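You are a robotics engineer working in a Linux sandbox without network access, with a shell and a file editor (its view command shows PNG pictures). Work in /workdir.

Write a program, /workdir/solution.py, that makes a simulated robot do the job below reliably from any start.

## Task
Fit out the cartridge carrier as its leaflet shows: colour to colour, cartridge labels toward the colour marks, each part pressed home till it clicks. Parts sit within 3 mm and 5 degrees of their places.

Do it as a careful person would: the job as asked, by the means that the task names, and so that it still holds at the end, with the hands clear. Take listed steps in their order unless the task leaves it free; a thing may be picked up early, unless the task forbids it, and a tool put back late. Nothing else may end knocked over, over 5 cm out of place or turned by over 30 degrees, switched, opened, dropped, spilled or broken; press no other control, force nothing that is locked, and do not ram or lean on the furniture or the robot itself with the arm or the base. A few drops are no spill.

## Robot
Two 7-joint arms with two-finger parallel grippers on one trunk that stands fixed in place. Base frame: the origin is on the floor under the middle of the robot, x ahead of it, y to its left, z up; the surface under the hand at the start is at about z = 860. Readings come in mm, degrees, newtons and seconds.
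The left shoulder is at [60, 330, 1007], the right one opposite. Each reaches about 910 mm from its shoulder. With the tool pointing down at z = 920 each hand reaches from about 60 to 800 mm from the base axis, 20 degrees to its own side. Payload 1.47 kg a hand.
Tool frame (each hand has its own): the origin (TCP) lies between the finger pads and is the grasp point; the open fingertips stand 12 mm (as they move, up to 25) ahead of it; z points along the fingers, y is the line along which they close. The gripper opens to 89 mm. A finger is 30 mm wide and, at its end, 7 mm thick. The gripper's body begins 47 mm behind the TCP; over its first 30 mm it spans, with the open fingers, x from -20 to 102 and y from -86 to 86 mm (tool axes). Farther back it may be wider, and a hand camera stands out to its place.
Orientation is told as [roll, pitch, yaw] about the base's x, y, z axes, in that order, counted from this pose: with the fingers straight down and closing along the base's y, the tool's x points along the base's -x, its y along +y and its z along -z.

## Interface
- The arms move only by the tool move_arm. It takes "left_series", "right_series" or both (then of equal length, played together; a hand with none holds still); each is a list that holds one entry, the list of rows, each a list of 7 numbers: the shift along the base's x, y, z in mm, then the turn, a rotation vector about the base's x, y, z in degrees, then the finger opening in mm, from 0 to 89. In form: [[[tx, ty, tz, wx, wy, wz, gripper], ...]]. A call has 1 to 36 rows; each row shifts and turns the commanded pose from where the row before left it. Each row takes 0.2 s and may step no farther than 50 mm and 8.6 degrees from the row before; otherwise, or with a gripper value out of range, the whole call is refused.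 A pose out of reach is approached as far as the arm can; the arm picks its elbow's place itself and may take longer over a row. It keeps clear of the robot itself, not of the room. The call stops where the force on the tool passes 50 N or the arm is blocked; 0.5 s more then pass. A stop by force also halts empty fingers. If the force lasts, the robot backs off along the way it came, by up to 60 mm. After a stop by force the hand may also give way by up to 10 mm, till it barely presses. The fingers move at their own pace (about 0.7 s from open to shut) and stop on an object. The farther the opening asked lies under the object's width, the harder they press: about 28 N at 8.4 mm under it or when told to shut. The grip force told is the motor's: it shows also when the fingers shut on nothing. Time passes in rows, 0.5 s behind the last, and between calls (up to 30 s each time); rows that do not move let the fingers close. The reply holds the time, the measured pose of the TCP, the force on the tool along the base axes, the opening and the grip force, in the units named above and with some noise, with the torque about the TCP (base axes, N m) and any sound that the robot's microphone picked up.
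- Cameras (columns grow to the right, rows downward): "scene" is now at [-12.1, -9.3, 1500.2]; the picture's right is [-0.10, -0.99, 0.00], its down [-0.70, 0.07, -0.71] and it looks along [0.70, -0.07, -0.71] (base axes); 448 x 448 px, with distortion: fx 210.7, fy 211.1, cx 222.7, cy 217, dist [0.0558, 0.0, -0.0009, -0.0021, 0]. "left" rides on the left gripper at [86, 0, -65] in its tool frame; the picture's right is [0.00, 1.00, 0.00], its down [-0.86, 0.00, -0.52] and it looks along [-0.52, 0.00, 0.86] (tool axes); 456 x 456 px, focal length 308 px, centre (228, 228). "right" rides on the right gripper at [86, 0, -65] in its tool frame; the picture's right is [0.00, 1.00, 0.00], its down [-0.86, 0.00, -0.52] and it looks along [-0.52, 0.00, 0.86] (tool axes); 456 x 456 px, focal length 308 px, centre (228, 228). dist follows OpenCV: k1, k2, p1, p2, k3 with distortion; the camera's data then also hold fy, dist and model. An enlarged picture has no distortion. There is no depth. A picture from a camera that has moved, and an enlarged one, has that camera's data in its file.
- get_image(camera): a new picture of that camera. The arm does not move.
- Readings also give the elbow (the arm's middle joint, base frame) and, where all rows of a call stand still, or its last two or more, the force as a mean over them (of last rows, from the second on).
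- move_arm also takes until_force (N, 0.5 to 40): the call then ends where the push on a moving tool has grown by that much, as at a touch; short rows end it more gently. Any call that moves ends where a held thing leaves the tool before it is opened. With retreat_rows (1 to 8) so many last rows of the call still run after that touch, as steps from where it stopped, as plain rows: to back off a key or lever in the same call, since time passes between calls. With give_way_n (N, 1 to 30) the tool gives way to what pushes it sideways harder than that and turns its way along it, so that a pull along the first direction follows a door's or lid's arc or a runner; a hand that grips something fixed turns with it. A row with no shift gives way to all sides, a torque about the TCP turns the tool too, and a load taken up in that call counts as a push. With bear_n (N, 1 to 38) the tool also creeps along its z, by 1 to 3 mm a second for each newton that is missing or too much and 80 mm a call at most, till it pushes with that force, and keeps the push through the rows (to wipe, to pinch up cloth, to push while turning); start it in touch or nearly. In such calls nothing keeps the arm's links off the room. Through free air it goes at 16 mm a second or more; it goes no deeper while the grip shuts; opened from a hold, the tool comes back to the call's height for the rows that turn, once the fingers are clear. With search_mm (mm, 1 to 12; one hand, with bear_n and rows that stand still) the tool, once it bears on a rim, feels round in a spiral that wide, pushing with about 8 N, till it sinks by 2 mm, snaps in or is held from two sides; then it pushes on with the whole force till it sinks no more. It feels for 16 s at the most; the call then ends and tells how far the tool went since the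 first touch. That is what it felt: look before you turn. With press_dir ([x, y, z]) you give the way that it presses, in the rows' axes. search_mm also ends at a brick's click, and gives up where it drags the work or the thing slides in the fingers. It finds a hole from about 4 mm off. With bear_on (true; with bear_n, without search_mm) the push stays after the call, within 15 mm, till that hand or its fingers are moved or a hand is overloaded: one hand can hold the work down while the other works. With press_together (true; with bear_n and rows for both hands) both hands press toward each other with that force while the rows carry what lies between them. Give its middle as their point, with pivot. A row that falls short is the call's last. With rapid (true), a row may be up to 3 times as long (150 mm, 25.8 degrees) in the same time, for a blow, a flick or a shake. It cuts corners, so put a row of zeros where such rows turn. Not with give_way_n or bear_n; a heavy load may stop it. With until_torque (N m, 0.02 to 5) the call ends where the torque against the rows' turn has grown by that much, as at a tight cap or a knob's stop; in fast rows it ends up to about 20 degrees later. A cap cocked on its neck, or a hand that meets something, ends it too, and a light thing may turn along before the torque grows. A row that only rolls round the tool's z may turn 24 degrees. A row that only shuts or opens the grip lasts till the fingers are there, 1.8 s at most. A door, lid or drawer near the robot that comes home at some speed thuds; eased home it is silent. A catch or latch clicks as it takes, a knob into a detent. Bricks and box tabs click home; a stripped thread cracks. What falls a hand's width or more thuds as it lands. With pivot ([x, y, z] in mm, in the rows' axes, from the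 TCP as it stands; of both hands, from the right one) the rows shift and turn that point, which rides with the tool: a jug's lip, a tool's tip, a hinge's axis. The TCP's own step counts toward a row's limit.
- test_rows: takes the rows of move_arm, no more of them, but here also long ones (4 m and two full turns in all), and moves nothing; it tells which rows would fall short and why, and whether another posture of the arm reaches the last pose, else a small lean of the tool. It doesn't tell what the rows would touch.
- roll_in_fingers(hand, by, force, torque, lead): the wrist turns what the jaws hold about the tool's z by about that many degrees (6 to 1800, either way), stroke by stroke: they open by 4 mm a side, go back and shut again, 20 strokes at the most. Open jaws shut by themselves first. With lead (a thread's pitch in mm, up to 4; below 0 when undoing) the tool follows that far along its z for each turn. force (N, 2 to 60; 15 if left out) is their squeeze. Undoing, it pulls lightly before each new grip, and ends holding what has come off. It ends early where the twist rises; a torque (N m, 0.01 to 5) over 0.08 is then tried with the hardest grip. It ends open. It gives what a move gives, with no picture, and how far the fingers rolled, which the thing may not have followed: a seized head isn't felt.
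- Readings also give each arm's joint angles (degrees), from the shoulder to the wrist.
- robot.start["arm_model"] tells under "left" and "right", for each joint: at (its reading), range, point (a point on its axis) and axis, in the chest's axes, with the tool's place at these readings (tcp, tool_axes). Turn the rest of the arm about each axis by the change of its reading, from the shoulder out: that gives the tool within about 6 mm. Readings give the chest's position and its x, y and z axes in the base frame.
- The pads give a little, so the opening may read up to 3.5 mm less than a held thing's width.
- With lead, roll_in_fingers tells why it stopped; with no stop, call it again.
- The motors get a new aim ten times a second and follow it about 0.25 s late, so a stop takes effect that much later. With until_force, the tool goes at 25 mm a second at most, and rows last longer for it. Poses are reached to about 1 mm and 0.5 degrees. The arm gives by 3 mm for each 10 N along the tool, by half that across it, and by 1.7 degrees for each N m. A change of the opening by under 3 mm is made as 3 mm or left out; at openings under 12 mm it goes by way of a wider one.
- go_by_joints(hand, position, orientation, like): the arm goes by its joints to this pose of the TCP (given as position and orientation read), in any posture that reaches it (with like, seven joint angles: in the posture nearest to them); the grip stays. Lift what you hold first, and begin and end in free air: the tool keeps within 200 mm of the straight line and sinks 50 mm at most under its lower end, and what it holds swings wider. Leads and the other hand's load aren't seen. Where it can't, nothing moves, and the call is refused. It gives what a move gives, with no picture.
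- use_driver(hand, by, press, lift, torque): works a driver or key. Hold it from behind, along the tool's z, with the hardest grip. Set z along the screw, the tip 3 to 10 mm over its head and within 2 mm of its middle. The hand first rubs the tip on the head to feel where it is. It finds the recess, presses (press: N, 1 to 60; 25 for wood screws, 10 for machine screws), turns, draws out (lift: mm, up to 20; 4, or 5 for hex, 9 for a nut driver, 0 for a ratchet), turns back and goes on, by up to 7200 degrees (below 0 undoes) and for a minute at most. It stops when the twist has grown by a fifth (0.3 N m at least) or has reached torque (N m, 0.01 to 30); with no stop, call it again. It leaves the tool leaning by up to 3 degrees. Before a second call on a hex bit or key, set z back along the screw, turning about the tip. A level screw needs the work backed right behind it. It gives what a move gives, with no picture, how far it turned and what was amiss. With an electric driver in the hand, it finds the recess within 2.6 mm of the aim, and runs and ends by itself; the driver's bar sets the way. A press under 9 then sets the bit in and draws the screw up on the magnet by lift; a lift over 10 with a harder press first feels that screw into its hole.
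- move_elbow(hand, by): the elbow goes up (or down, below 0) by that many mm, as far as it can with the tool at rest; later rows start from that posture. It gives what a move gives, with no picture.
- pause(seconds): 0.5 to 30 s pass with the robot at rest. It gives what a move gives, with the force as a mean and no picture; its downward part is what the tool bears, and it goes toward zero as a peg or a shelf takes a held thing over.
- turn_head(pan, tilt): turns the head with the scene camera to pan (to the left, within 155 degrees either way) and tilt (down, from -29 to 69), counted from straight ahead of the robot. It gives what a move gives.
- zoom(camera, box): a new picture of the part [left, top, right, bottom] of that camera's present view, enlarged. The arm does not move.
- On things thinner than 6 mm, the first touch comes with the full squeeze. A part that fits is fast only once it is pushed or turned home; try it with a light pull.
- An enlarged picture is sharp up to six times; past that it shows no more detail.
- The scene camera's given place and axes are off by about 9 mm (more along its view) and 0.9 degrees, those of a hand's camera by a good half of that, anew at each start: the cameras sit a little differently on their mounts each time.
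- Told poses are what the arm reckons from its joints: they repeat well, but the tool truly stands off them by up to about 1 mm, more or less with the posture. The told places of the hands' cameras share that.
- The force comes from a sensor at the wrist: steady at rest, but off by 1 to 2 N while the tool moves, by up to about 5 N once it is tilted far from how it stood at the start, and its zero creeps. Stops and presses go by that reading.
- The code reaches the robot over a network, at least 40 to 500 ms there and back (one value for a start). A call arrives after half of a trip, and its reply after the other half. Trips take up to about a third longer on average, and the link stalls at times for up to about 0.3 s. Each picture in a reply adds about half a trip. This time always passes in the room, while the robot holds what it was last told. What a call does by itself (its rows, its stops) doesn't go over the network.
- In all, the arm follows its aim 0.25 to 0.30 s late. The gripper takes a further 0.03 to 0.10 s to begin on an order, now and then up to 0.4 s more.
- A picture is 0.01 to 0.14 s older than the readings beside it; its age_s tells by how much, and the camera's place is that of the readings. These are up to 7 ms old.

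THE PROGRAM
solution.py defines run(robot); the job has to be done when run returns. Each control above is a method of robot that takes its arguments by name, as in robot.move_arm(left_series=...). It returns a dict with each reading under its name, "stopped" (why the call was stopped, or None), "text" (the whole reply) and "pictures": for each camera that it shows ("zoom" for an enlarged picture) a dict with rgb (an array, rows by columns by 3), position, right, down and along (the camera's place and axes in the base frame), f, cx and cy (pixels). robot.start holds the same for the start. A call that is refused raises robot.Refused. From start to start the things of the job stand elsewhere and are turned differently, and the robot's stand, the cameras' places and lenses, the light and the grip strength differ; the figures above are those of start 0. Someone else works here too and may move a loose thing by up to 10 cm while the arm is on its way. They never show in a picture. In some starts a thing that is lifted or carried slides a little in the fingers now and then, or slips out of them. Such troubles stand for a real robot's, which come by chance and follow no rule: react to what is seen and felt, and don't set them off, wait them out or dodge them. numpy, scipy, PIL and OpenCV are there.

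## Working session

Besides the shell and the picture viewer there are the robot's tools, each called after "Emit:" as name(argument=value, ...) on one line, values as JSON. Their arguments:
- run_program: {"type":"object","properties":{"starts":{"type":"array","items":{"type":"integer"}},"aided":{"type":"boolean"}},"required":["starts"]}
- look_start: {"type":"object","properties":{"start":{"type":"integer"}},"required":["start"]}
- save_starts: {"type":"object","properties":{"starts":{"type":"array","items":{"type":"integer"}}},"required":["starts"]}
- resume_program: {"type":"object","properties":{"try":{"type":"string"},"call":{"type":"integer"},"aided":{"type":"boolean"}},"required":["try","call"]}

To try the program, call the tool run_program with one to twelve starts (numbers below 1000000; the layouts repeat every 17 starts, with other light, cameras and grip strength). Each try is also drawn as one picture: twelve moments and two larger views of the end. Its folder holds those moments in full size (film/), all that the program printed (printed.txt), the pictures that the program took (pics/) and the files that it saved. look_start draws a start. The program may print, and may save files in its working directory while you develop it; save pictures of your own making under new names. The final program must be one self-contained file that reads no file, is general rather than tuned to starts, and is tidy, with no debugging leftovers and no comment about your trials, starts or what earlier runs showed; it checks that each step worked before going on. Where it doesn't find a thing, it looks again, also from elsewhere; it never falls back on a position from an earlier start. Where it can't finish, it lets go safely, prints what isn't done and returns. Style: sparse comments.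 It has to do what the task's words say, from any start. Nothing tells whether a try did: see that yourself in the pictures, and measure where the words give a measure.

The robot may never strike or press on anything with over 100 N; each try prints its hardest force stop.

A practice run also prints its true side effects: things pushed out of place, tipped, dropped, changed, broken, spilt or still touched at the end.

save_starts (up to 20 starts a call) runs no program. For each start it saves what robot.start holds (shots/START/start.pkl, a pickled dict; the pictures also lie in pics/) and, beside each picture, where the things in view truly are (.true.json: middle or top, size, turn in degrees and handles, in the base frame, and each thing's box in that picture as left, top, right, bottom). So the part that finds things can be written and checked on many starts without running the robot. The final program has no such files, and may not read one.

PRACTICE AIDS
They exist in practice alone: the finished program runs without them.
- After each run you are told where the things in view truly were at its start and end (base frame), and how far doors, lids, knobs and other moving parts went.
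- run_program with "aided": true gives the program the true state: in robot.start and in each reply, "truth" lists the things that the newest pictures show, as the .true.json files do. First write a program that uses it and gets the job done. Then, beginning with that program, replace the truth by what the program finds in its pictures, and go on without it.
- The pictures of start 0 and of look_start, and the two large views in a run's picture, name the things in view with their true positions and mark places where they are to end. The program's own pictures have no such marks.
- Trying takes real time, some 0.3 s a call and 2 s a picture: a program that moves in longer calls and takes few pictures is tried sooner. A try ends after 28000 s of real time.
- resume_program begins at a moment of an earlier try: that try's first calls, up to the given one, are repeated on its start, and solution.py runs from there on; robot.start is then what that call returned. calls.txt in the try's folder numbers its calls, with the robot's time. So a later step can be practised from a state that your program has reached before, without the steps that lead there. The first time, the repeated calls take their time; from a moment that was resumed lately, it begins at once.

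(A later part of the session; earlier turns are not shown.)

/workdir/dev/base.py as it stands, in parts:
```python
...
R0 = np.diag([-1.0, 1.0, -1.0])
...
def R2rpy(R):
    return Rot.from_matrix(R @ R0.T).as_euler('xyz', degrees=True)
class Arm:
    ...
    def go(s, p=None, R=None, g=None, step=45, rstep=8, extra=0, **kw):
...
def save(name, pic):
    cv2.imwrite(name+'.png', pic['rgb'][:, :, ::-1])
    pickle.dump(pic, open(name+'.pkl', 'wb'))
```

Emit:
run_program(starts=[0], aided=true)

```text
start 0: the program ran to its end; ended at 12 s after 16 calls; force stops 0; side effects: none; picture: runs/003_start0/film.png
truly, at the start (base frame, mm): print head middle [509.0, -341.0, 874.0], turned 102.0 degrees; strip sensor middle [503.0, -237.0, 874.0], turned -176.0 degrees; black cartridge middle [803.0, 18.0, 873.0], turned -177.0 degrees; grey cartridge middle [532.0, 78.0, 875.0], turned 75.0 degrees; blue cartridge middle [694.0, -64.0, 892.0], turned 21.0 degrees; pink cartridge middle [599.0, 108.0, 875.0], turned 10.0 degrees; yellow cartridge middle [537.0, 169.0, 875.0], turned 22.0 degrees; black tube connector middle [640.0, -317.0, 872.0], turned -173.0 degrees; grey tube connector middle [689.0, -388.0, 872.0], turned 172.0 degrees; blue tube connector middle [580.0, -296.0, 872.0], turned -21.0 degrees; pink tube connector middle [455.0, -120.0, 866.0], turned -129.0 degrees; yellow tube connector middle [610.0, -378.0, 872.0], turned -180.0 degrees; clamp bar middle [518.0, -100.0, 872.0], turned -90.0 degrees; green job board middle [596.0, -100.0, 867.0], turned -90.0 degrees; carrier body middle [621.0, -115.0, 903.0], turned -90.0 degrees; teal t-shirt middle [608.0, 330.0, 882.0], its own corners (two of the hem, then the upper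 outer ends) [[557.0, 307.0, 863.0], [612.0, 336.0, 862.0], [640.0, 268.0, 861.0], [564.0, 445.0, 861.0]], the middle of its top edge [653.0, 365.0, 862.0], 22% lying open
truly, at the end (base frame, mm): strip sensor middle [503.0, -237.0, 874.0], turned -176.0 degrees; black cartridge middle [803.0, 18.0, 873.0], turned -177.0 degrees; grey cartridge middle [532.0, 78.0, 875.0], turned 75.0 degrees; blue cartridge middle [694.0, -64.0, 892.0], turned 21.0 degrees; pink cartridge middle [599.0, 108.0, 875.0], turned 10.0 degrees; yellow cartridge middle [537.0, 169.0, 875.0], turned 22.0 degrees; black tube connector middle [640.0, -317.0, 872.0], turned -173.0 degrees; blue tube connector middle [580.0, -296.0, 872.0], turned -21.0 degrees; pink tube connector middle [455.0, -120.0, 866.0], turned -129.0 degrees; clamp bar middle [518.0, -100.0, 872.0], turned -90.0 degrees; carrier body middle [621.0, -115.0, 903.0], turned -90.0 degrees; green job board middle [596.0, -100.0, 867.0], turned -90.0 degrees; reservoir set leaflet middle [881.0, -325.0, 1082.0], turned -90.0 degrees; cartridge carrier leaflet middle [880.0, 117.0, 1082.0], turned -90.0 degrees; teal t-shirt middle [608.0, 330.0, 882.0], its own corners (two of the hem, then the upper outer ends) [[557.0, 307.0, 863.0], [612.0, 336.0, 862.0], [640.0, 268.0, 861.0], [564.0, 445.0, 861.0]], the middle of its top edge [653.0, 365.0, 862.0], 22% lying open
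 has an f, cx and cy of its own {'position': array([-1.0000e+00,  1.9700e+01,  1.5304e+03]), 'right': array([ 0.1908, -0.9816,  0.    ]), 'down': array([-0.447 , -0.0869, -0.8903]), 'along': array([ 0.874 ,  0.1699, -0.4553]), 'f': 1263.3, 'cx': 46.1, 'cy': 310.1, 'age_s': 0.028}
6.00 times; it has an f, cx and cy of its own {'position': array([-1.0000e+00,  1.9700e+01,  1.5304e+03]), 'right': array([ 0.1908, -0.9816,  0.    ]), 'down': array([-0.447 , -0.0869, -0.8903]), 'along': array([ 0.874 ,  0.1699, -0.4553]), 'f': 1264.6, 'cx': 373.9, 'cy': 42.1, 'age_s': 0.032}
6.00 times; it has an f, cx and cy of its own {'position': array([-1.0000e+00,  1.9700e+01,  1.5304e+03]), 'right': array([ 0.1908, -0.9816,  0.    ]), 'down': array([-0.447 , -0.0869, -0.8903]), 'along': array([ 0.874 ,  0.1699, -0.4553]), 'f': 1263.3, 'cx': 46.1, 'cy': 42.3, 'age_s': 0.036}
time: 10.9
left_position: [329.7, 420.1, 1150.2]
left_orientation: [-0.2, 0.0, -0.2]
left_ft_force: [-0.1, 0.0, -0.2]
left_moment: [0.0, -0.01, 0.0]
left_width: 88.7
left_grip_force: 0.0
left_joint angles: [47.2, -49.0, -33.8, 115.3, -25.8, 106.6, -164.6]
left_elbow: [-48.9, 490.9, 1232.1]
right_position: [601.1, -115.3, 1080.3]
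right_orientation: [-0.1, 0.1, -0.1]
right_ft_force: [0.1, 0.0, -0.3]
right_moment: [0.01, 0.01, 0.0]
right_width: 88.7
right_grip_force: 0.0
right_joint angles: [59.1, 34.0, -60.4, 66.9, 29.1, 94.2, -174.0]
right_elbow: [194.0, -194.0, 1235.0]
right joints allow a turn about the tool's z of: [360.0, 0.0]
chest position: [-0.0, 0.2, 1006.8]
chest axes: [[1.0, 0.0001, -0.0001], [-0.0001, 1.0, 0.0], [0.0001, 0.0, 1.0]]
head pan, tilt: [-10.0, 45.1]
1.52 times; it has an f, cx and cy of its own {'position': array([ 514.9, -115. , 1145.2]), 'right': array([3.e-03, 1.e+00, 7.e-04]), 'down': array([ 0.856 , -0.0029,  0.5169]), 'along': array([ 0.5169, -0.0009, -0.856 ]), 'f': 468.0, 'cx': 228.0, 'cy': 228.0, 'age_s': 0.032}
3.04 times; it has an f, cx and cy of its own {'position': array([ 514.8, -115. , 1145.3]), 'right': array([3.e-03, 1.e+00, 8.e-04]), 'down': array([ 0.8558, -0.003 ,  0.5173]), 'along': array([ 5.173e-01, -8.000e-04, -8.558e-01]), 'f': 935.9, 'cx': 389.1, 'cy': 297.9, 'age_s': 0.032}
3.04 times; it has an f, cx and cy of its own {'position': array([ 514.7, -115.1, 1145.3]), 'right': array([3.e-03, 1.e+00, 9.e-04]), 'down': array([ 0.8557, -0.003 ,  0.5174]), 'along': array([ 5.174e-01, -8.000e-04, -8.557e-01]), 'f': 935.9, 'cx': 85.1, 'cy': 297.9, 'age_s': 0.036}
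```

```bash
cd /workdir; ls -R runs/003_start0 | head -80; head -30 runs/003_start0/printed.txt; cat runs/003_start0/calls.txt
```

```text
runs/003_start0:
a_scene.pkl
a_scene.png
a_z0.pkl
a_z0.png
a_z1.pkl
a_z1.png
a_z2.pkl
a_z2.png
a_z3.pkl
a_z3.png
a_z4.pkl
a_z4.png
b_z0.pkl
b_z0.png
c_right.pkl
c_right.png
c_z0.pkl
c_z0.png
c_z1.pkl
c_z1.png
c_z2.pkl
c_z2.png
calls.txt
film
film.png
pics
printed.txt
solution.py

runs/003_start0/film:
00_0s.png
01_0s.png
02_5s.png
03_5s.png
04_5s.png
05_6s.png
06_6s.png
07_11s.png
08_11s.png
09_11s.png
10_12s.png
11_12s.png

runs/003_start0/pics:
000_left.json
000_left.png
000_right.json
000_right.png
000_scene.json
000_scene.png
005_scene.json
005_scene.png
006_zoom.json
006_zoom.png
007_zoom.json
007_zoom.png
008_zoom.json
008_zoom.png
009_zoom.json
009_zoom.png
010_zoom.json
010_zoom.png
012_zoom.json
012_zoom.png
015_right.json
015_right.png
016_zoom.json
016_zoom.png
017_zoom.json
017_zoom.png
018_zoom.json
018_zoom.png
/workdir/runs/003_start0 ['.link', 'solution.py', 'printed.txt', 'pics']
time: 1.9
left_position: [379.5, 96.5, 1122.2]
left_orientation: [-0.4, 0.3, 0.1]
left_ft_force: [-0.1, 0.2, 0.0]
left_moment: [-0.03, -0.01, 0.0]
left_width: 88.7
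left_grip_force: 0.0
left_joint angles: [51.1, -15.4, -12.6, 107.0, -2.9, 88.1, -140.9]
left_elbow: [50.9, 359.0, 1302.9]
right_position: [329.8, -420.1, 1150.2]
right_orientation: [0.2, -0.1, 0.2]
right_ft_force: [0.2, 0.4, 0.2]
right_moment: [-0.03, 0.03, 0.0]
right_width: 88.7
right_grip_force: 0.0
right_joint angles: [59.7, -55.8, -36.3, 114.3, -31.8, 111.9, -156.0]
right_elbow: [-23.0, -534.0, 1207.0]
right joints allow a turn about the tool's z of: [360.0, -70.0]
chest position: [-0.1, 0.4, 1006.8]
chest axes: [[1.0, 0.0, 0.0], [0.0, 1.0, -0.0002], [0.0, 0.0002, 1.0]]
head pan, tilt: [-5.9, 44.9]
dict_keys(['stopped', 'text', 'time', 'left_position', 'left_orientation', 'left_ft_force', 'left_moment', 'left_width', 'left_grip_force', 'left_joint angles', 'left_elbow', 'right_position', 'right_orientation', 'right_ft_force', 'right_moment', 'right_width', 'right_grip_force', 'right_joint angles', 'right_elbow', "right joints allow a turn about the tool's z of", 'chest position', 'chest axes', 'head pan, tilt', 'truth', 'pictures']) dict_keys([])
time: 4.2
left_position: [329.8, 420.5, 1150.3]
left_orientation: [-0.4, 0.0, -0.2]
left_ft_force: [0.0, -0.5, 0.0]
left_moment: [0.05, 0.0, 0.0]
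left_width: 88.7
left_grip_force: 0.1
1 1.9 s move_arm
2 4.2 s move_arm
3 5.5 s turn_head
4 5.6 s get_image
5 5.8 s zoom
6 6.0 s zoom
7 6.2 s zoom
8 6.3 s zoom
9 6.5 s zoom
10 7.9 s turn_head
11 8.0 s zoom
12 10.9 s move_arm
13 11.1 s get_image
14 11.2 s zoom
15 11.4 s zoom
16 11.6 s zoom
```

```bash
cd /workdir; cat > dev/mont.py <<'E'
import sys, cv2, numpy as np
def mont(files, out, cols=2, scale=1.0):
    ims=[cv2.imread(f) if isinstance(f,str) else f for f in files]
    h=max(i.shape[0] for i in ims); w=max(i.shape[1] for i in ims)
    rows=(len(ims)+cols-1)//cols
    W=np.zeros((h*rows,w*cols,3),np.uint8)
    for k,i in enumerate(ims): W[(k//cols)*h:(k//cols)*h+i.shape[0],(k%cols)*w:(k%cols)*w+i.shape[1]]=i
    if scale!=1: W=cv2.resize(W,None,fx=scale,fy=scale,interpolation=cv2.INTER_CUBIC if scale>1 else cv2.INTER_AREA)
    cv2.imwrite(out,W)
if __name__=='__main__':
    mont(sys.argv[3:], '/workdir/m.png', int(sys.argv[1]), float(sys.argv[2]))
E
cd runs/003_start0; python3 ../../dev/mont.py 3 1.3 a_z0.png a_z1.png a_z2.png b_z0.png a_z3.png a_z4.png c_z0.png c_z1.png c_z2.png
```

```text
(no output)
```

View /workdir/m.png

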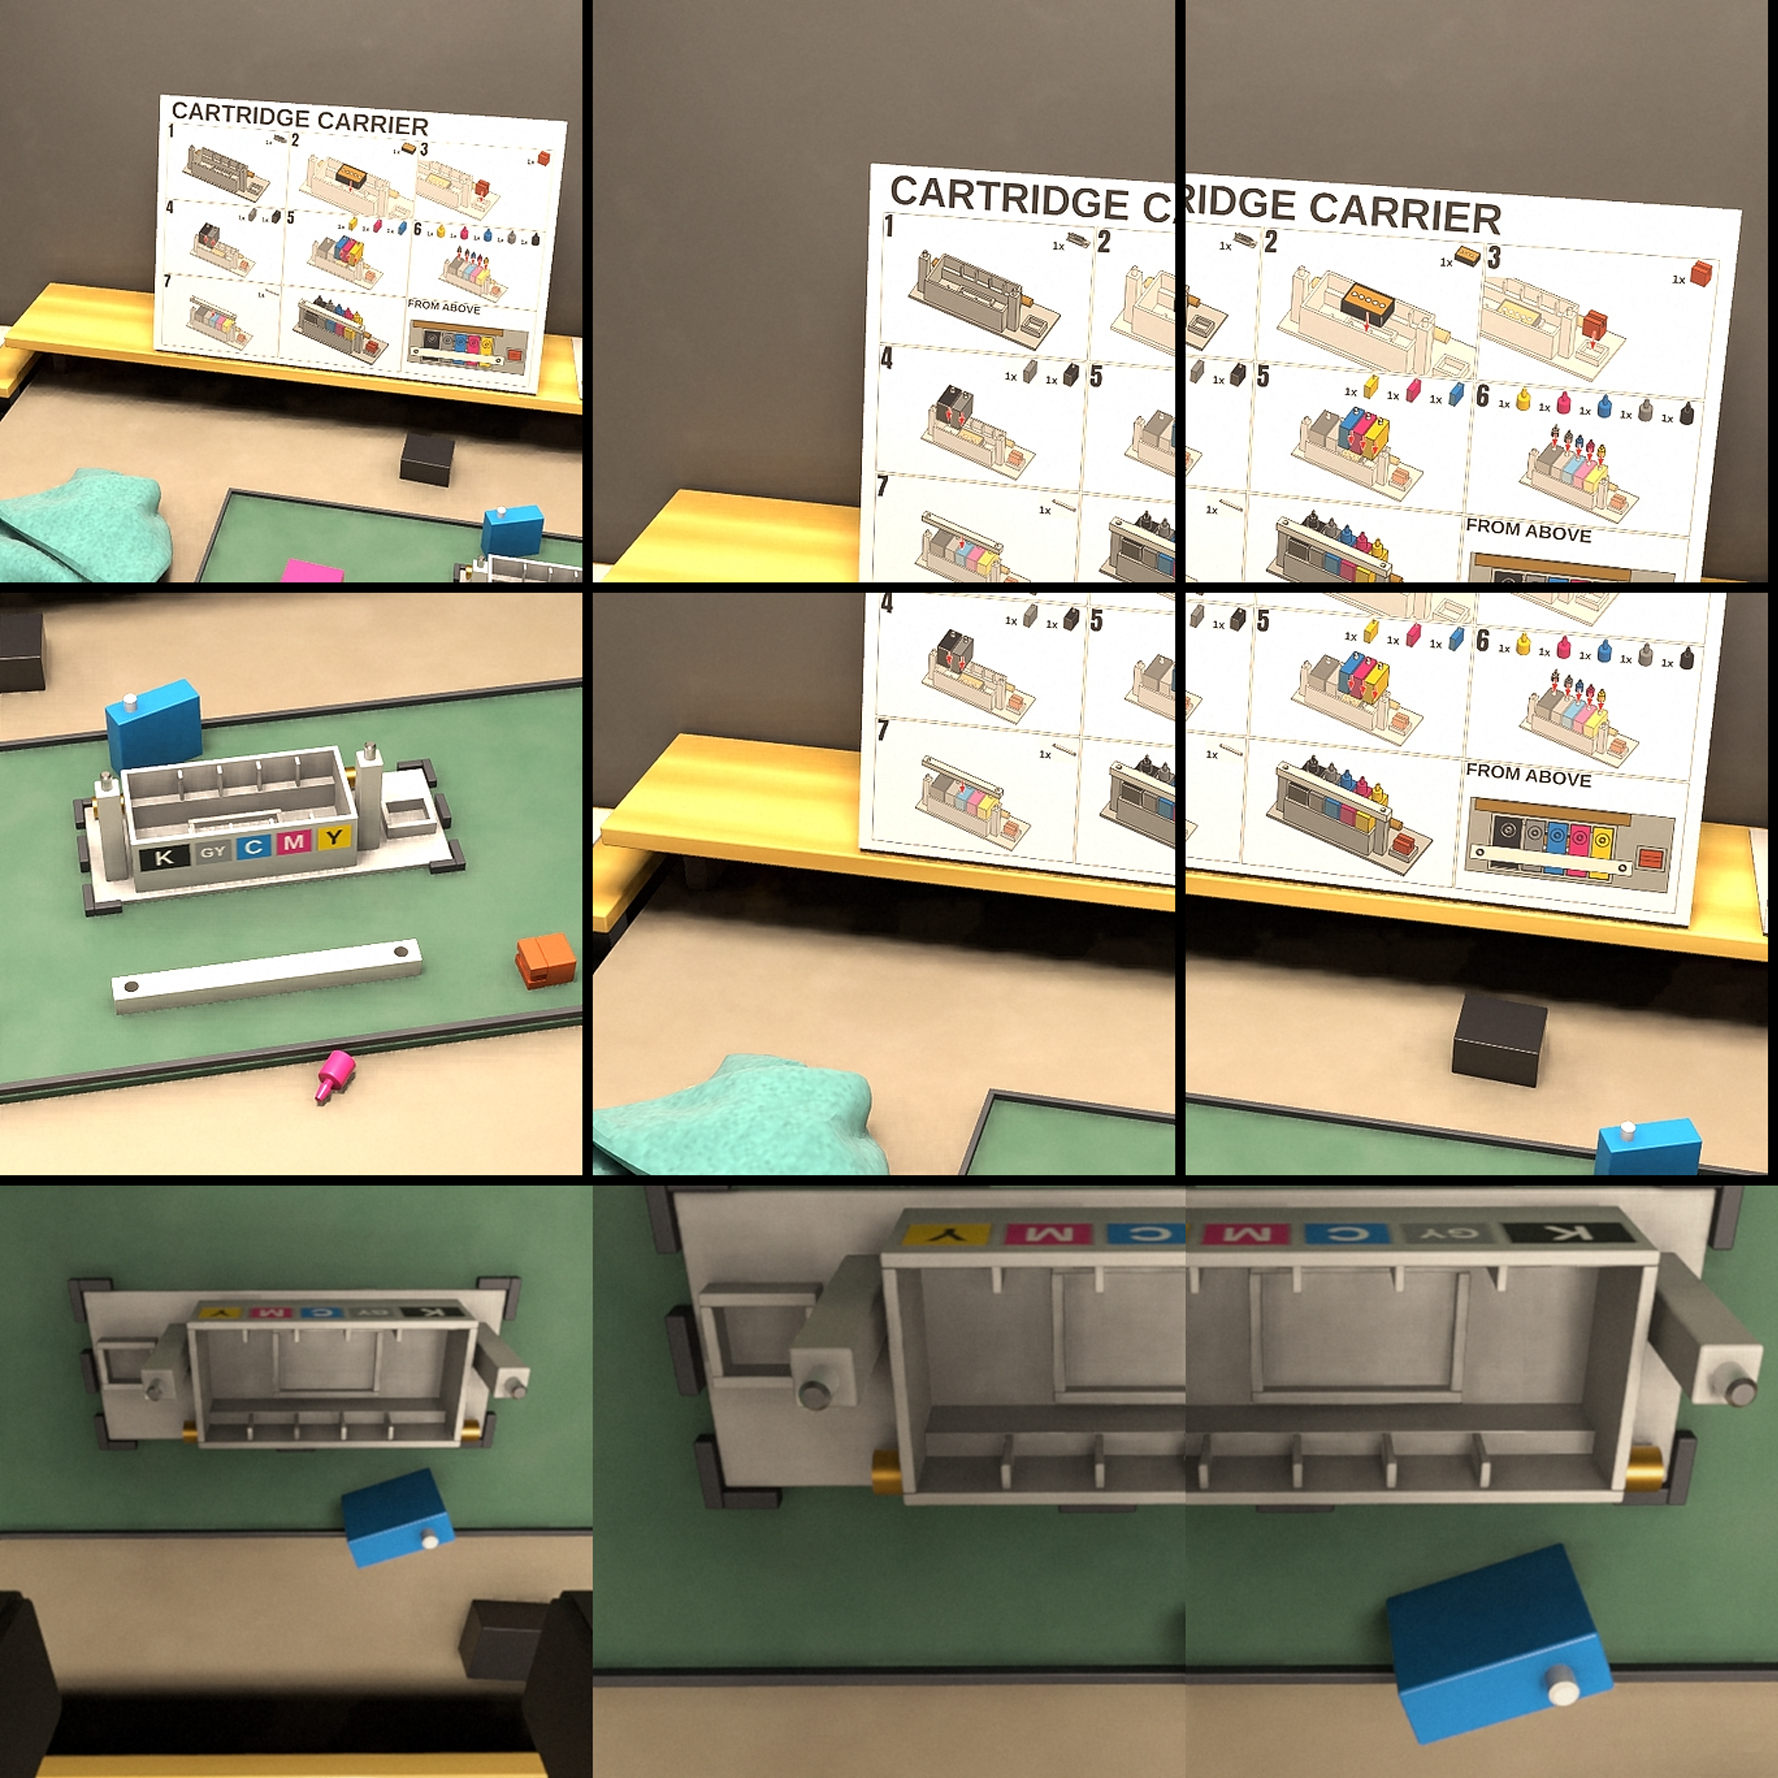

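```bash
cd /workdir; cat >> dev/base.py <<'E'
CAM_P = np.array([86.,0,-65])
_a = np.array([-0.5165,0,0.8563]); CAM_R = np.column_stack([[0,1,0],[-_a[2],0,_a[0]],_a])
def toolR(yaw=0, pitch=0, roll=0):
    return Rot.from_euler('xyz',[roll,pitch,yaw],degrees=True).as_matrix() @ R0
def view(target, dist, R):
    return np.array(target,float) - R@CAM_R[:,2]*dist - R@CAM_P
def project(pic, P):
    d = np.asarray(P,float) - pic['position']; z = d@pic['along']
    return np.stack([pic['cx']+pic['f']*(d@pic['right'])/z, pic['cy']+pic['f']*(d@pic['down'])/z],-1)
def zoom_at(robot, hand, zf, c=(228,228)):
    h = 228/zf
    return robot.zoom(camera=hand, box=[int(c[0]-h),int(c[1]-h),int(c[0]+h),int(c[1]+h)])['pictures']['zoom']
E
cat dev/base.py > solution.py; cat >> solution.py <<'E'
def run(robot):
    L, Rr = Arm(robot,'left'), Arm(robot,'right')
    r = Rr.go([330,-420,1150], R0)
    R = toolR(0,-50)
    r = L.go(view([880,117,1075],280,R), R); print(r['text'])
    pic = robot.get_image(camera='left')['pictures']['left']; save('a', pic)
    k=0
    for z in (1150,1075,1000):
        for y in (247,117,-13):
            c = project(pic,[880,y,z])
            save(f'a{k}', zoom_at(robot,'left',3,np.clip(c,76,380))); k+=1
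    L.go([500,150,1100], R0)
    T = {t['name']:t for t in robot.start['truth']}
    def shots(A, name, c, views, dist=170, zf=3):
        for i,(yaw,pitch) in enumerate(views):
            R = toolR(yaw,pitch)
            r = A.go(view(c,dist,R),R, extra=1)
            print(name,i,A.p.round(1),R2rpy(A.R).round(1), r[A.hand+'_joint angles'])
            save(f'{name}{i}', zoom_at(robot,A.hand,zf))
    shots(L,'grey',[532,78,875],[(0,31),(-60,0),(-120,0),(60,0)],dist=200)
    shots(L,'blue',[694,-64,892],[(0,31),(-70,0),(-100,0)],dist=200)
    L.go([400,300,1100], R0)
    shots(Rr,'head',[509,-341,874],[(0,31),(0,0),(90,0),(150,0)],dist=200,zf=4)
    shots(Rr,'sens',[503,-237,874],[(150,0),(90,0),(0,0),(0,31)],dist=200,zf=6)
    shots(Rr,'conn',[580,-296,872],[(0,31),(0,0),(90,0),(150,0)],dist=200,zf=6)
    Rr.go([560,-250,1050])
    shots(Rr,'car',[621,-115,890],[(130,0),(90,0),(45,0),(0,0),(0,31)],dist=250,zf=1.7)
E
```

```text
(no output)
```

Emit:
run_program(starts=[0], aided=true)

```text
start 0: the program ran to its end; ended at 69 s after 63 calls; force stops 0; side effects: none; picture: runs/004_start0/film.png
truly, at the start (base frame, mm): print head middle [509.0, -341.0, 874.0], turned 102.0 degrees; strip sensor middle [503.0, -237.0, 874.0], turned -176.0 degrees; black cartridge middle [803.0, 18.0, 873.0], turned -177.0 degrees; grey cartridge middle [532.0, 78.0, 875.0], turned 75.0 degrees; blue cartridge middle [694.0, -64.0, 892.0], turned 21.0 degrees; pink cartridge middle [599.0, 108.0, 875.0], turned 10.0 degrees; yellow cartridge middle [537.0, 169.0, 875.0], turned 22.0 degrees; black tube connector middle [640.0, -317.0, 872.0], turned -173.0 degrees; grey tube connector middle [689.0, -388.0, 872.0], turned 172.0 degrees; blue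 tube connector middle [580.0, -296.0, 872.0], turned -21.0 degrees; pink tube connector middle [455.0, -120.0, 866.0], turned -129.0 degrees; yellow tube connector middle [610.0, -378.0, 872.0], turned -180.0 degrees; clamp bar middle [518.0, -100.0, 872.0], turned -90.0 degrees; green job board middle [596.0, -100.0, 867.0], turned -90.0 degrees; carrier body middle [621.0, -115.0, 903.0], turned -90.0 degrees; teal t-shirt middle [608.0, 330.0, 882.0], its own corners (two of the hem, then the upper outer ends) [[557.0, 307.0, 863.0], [612.0, 336.0, 862.0], [640.0, 268.0, 861.0], [564.0, 445.0, 861.0]], the middle of its top edge [653.0, 365.0, 862.0], 22% lying open
truly, at the end (base frame, mm): print head middle [509.0, -341.0, 874.0], turned 102.0 degrees; strip sensor middle [503.0, -237.0, 874.0], turned -176.0 degrees; black cartridge middle [803.0, 18.0, 873.0], turned -177.0 degrees; grey cartridge middle [532.0, 78.0, 875.0], turned 75.0 degrees; blue cartridge middle [694.0, -64.0, 892.0], turned 21.0 degrees; pink cartridge middle [599.0, 108.0, 875.0], turned 10.0 degrees; yellow cartridge middle [537.0, 169.0, 875.0], turned 22.0 degrees; blue tube connector middle [580.0, -296.0, 872.0], turned -21.0 degrees; pink tube connector middle [455.0, -120.0, 866.0], turned -129.0 degrees; yellow tube connector middle [610.0, -378.0, 872.0], turned -180.0 degrees; clamp bar middle [518.0, -100.0, 872.0], turned -90.0 degrees; carrier body middle [621.0, -115.0, 903.0], turned -90.0 degrees; green job board middle [596.0, -100.0, 867.0], turned -90.0 degrees; reservoir set leaflet middle [881.0, -325.0, 1082.0], turned -90.0 degrees; cartridge carrier leaflet middle [880.0, 117.0, 1082.0], turned -90.0 degrees; teal t-shirt middle [608.0, 330.0, 882.0], its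 own corners (two of the hem, then the upper outer ends) [[557.0, 307.0, 863.0], [612.0, 336.0, 862.0], [640.0, 268.0, 861.0], [564.0, 445.0, 861.0]], the middle of its top edge [653.0, 365.0, 862.0], 22% lying open
.0], [0.0, 0.0, 1.0]]
head pan, tilt: [-5.9, 44.9]
grey 0 [568.3  82.  979.2] [-0.3 29.6 -0.2] [22.3, 62.6, -10.8, 18.0, 21.6, 127.2, -156.3]
grey 1 [519.3  97.5 985.4] [ -0.3  -1.2 -60.1] [-40.3, 59.0, 101.1, 100.7, -57.3, 92.5, -175.5]
grey 2 [522.6  97.3 985.5] [ -0.2  -1.5 -68.7] [-24.8, 92.8, 126.4, 97.9, -87.5, 125.0, -175.6]
grey 3 [504.   67.6 985.6] [ -0.4  -1.4 111.9] [-21.7, 87.9, 122.4, 96.2, -83.9, 123.3, 8.6]
blue 0 [601.5   7.9 990.9] [13.7  4.2 84.4] [16.2, 72.0, 111.7, 20.7, -91.1, 123.3, -52.5]
blue 1 [555.7  24.4 996.5] [-17.2   0.7  13.1] [-22.6, 94.1, 124.8, 94.4, -89.1, 107.9, -95.6]
blue 2 [564.7  24.6 996.6] [-16.9   0.9 -17. ] [-17.4, 90.8, 124.6, 81.0, -83.3, 112.0, -129.2]
head 0 [ 549.5 -341.2  973.9] [ 0.1 30.9  0.1] [140.7, -50.6, -111.3, 68.7, -34.1, 116.9, -156.3]
head 1 [ 491.8 -341.7  980.6] [-0.1 -0.1 -0. ] [84.9, -37.1, -71.6, 120.8, -36.3, 75.8, -152.3]
stopped stopped in row 8 (right hand): the arm was blocked; the commanded pose is now the measured one
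head 2 [ 502.3 -352.4  981.8] [-0.1 -0.9 49.1] [127.3, -107.0, -41.0, 113.2, -88.7, 140.2, -175.9]
head 3 [ 502.1 -352.8  982.2] [-0.2 -0.9 49.1] [127.2, -106.8, -41.0, 113.2, -88.7, 140.2, -175.9]
sens 0 [ 495.5 -248.9  982.3] [-0.2 -0.8 49.1] [133.1, -99.4, -48.8, 113.4, -82.3, 130.6, -163.3]
sens 1 [ 481.  -257.8  982.5] [ -0.1  -1.1 -11. ] [128.9, -97.5, -50.3, 116.7, -79.0, 128.5, -102.6]
sens 2 [ 464.3 -240.9  982.2] [   0.2   -0.9 -101.1] [125.4, -90.4, -54.9, 118.4, -72.3, 121.5, -10.4]
sens 3 [ 521.3 -240.9  976. ] [-30.3  -6.3 -99. ] [146.7, -81.7, -67.4, 72.3, -61.0, 135.3, -22.1]
conn 0 [ 598.1 -299.4  973.6] [-30.7  -6.5 -99.1] [162.3, -73.2, -78.8, 35.3, -75.0, 139.2, -51.3]
conn 1 [ 541.2 -300.   980.2] [   0.2   -0.9 -100.9] [123.5, -86.3, -59.7, 105.5, -77.8, 118.6, -26.2]
conn 2 [ 558.4 -316.7  980.3] [  0.2  -0.7 -11.1] [125.1, -89.9, -57.2, 102.6, -82.4, 121.4, -119.1]
conn 3 [ 571.3 -308.6  978.5] [ 0.7 -0.9 44.7] [135.6, -100.1, -46.7, 99.2, -94.2, 133.0, -175.4]
car 0 [ 624.9 -152.6 1039.5] [ 0.3 -1.  24.6] [161.2, -82.1, -52.1, 69.8, -96.1, 127.2, -153.0]
car 1 [ 597.2 -163.1 1038.9] [  0.5  -0.8 -15.5] [157.6, -85.6, -48.9, 78.9, -94.7, 130.4, -108.3]
car 2 [ 566.8 -150.2 1039.4] [  0.5  -0.8 -60.6] [157.9, -88.0, -46.8, 85.0, -93.2, 133.2, -57.3]
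car 3 [ 554.  -119.8 1038.9] [   0.5   -0.8 -105.3] [162.2, -88.0, -46.5, 84.3, -93.6, 134.2, -9.2]
car 4 [ 597.  -120.4 1039.4] [ -15.2   -5.  -104.7] [175.8, -66.8, -76.1, 38.7, -73.4, 129.0, -29.7]
```

```bash
cd /workdir/runs/004_start0; python3 ../../dev/mont.py 3 1.2 a{0..8}.png; cp ../../m.png ../../m1.png;  python3 ../../dev/mont.py 4 0.9 grey0.png grey1.png grey3.png head0.png head1.png head2.png sens0.png sens1.png conn1.png conn2.png car1.png car0.png
```

```text
(no output)
```

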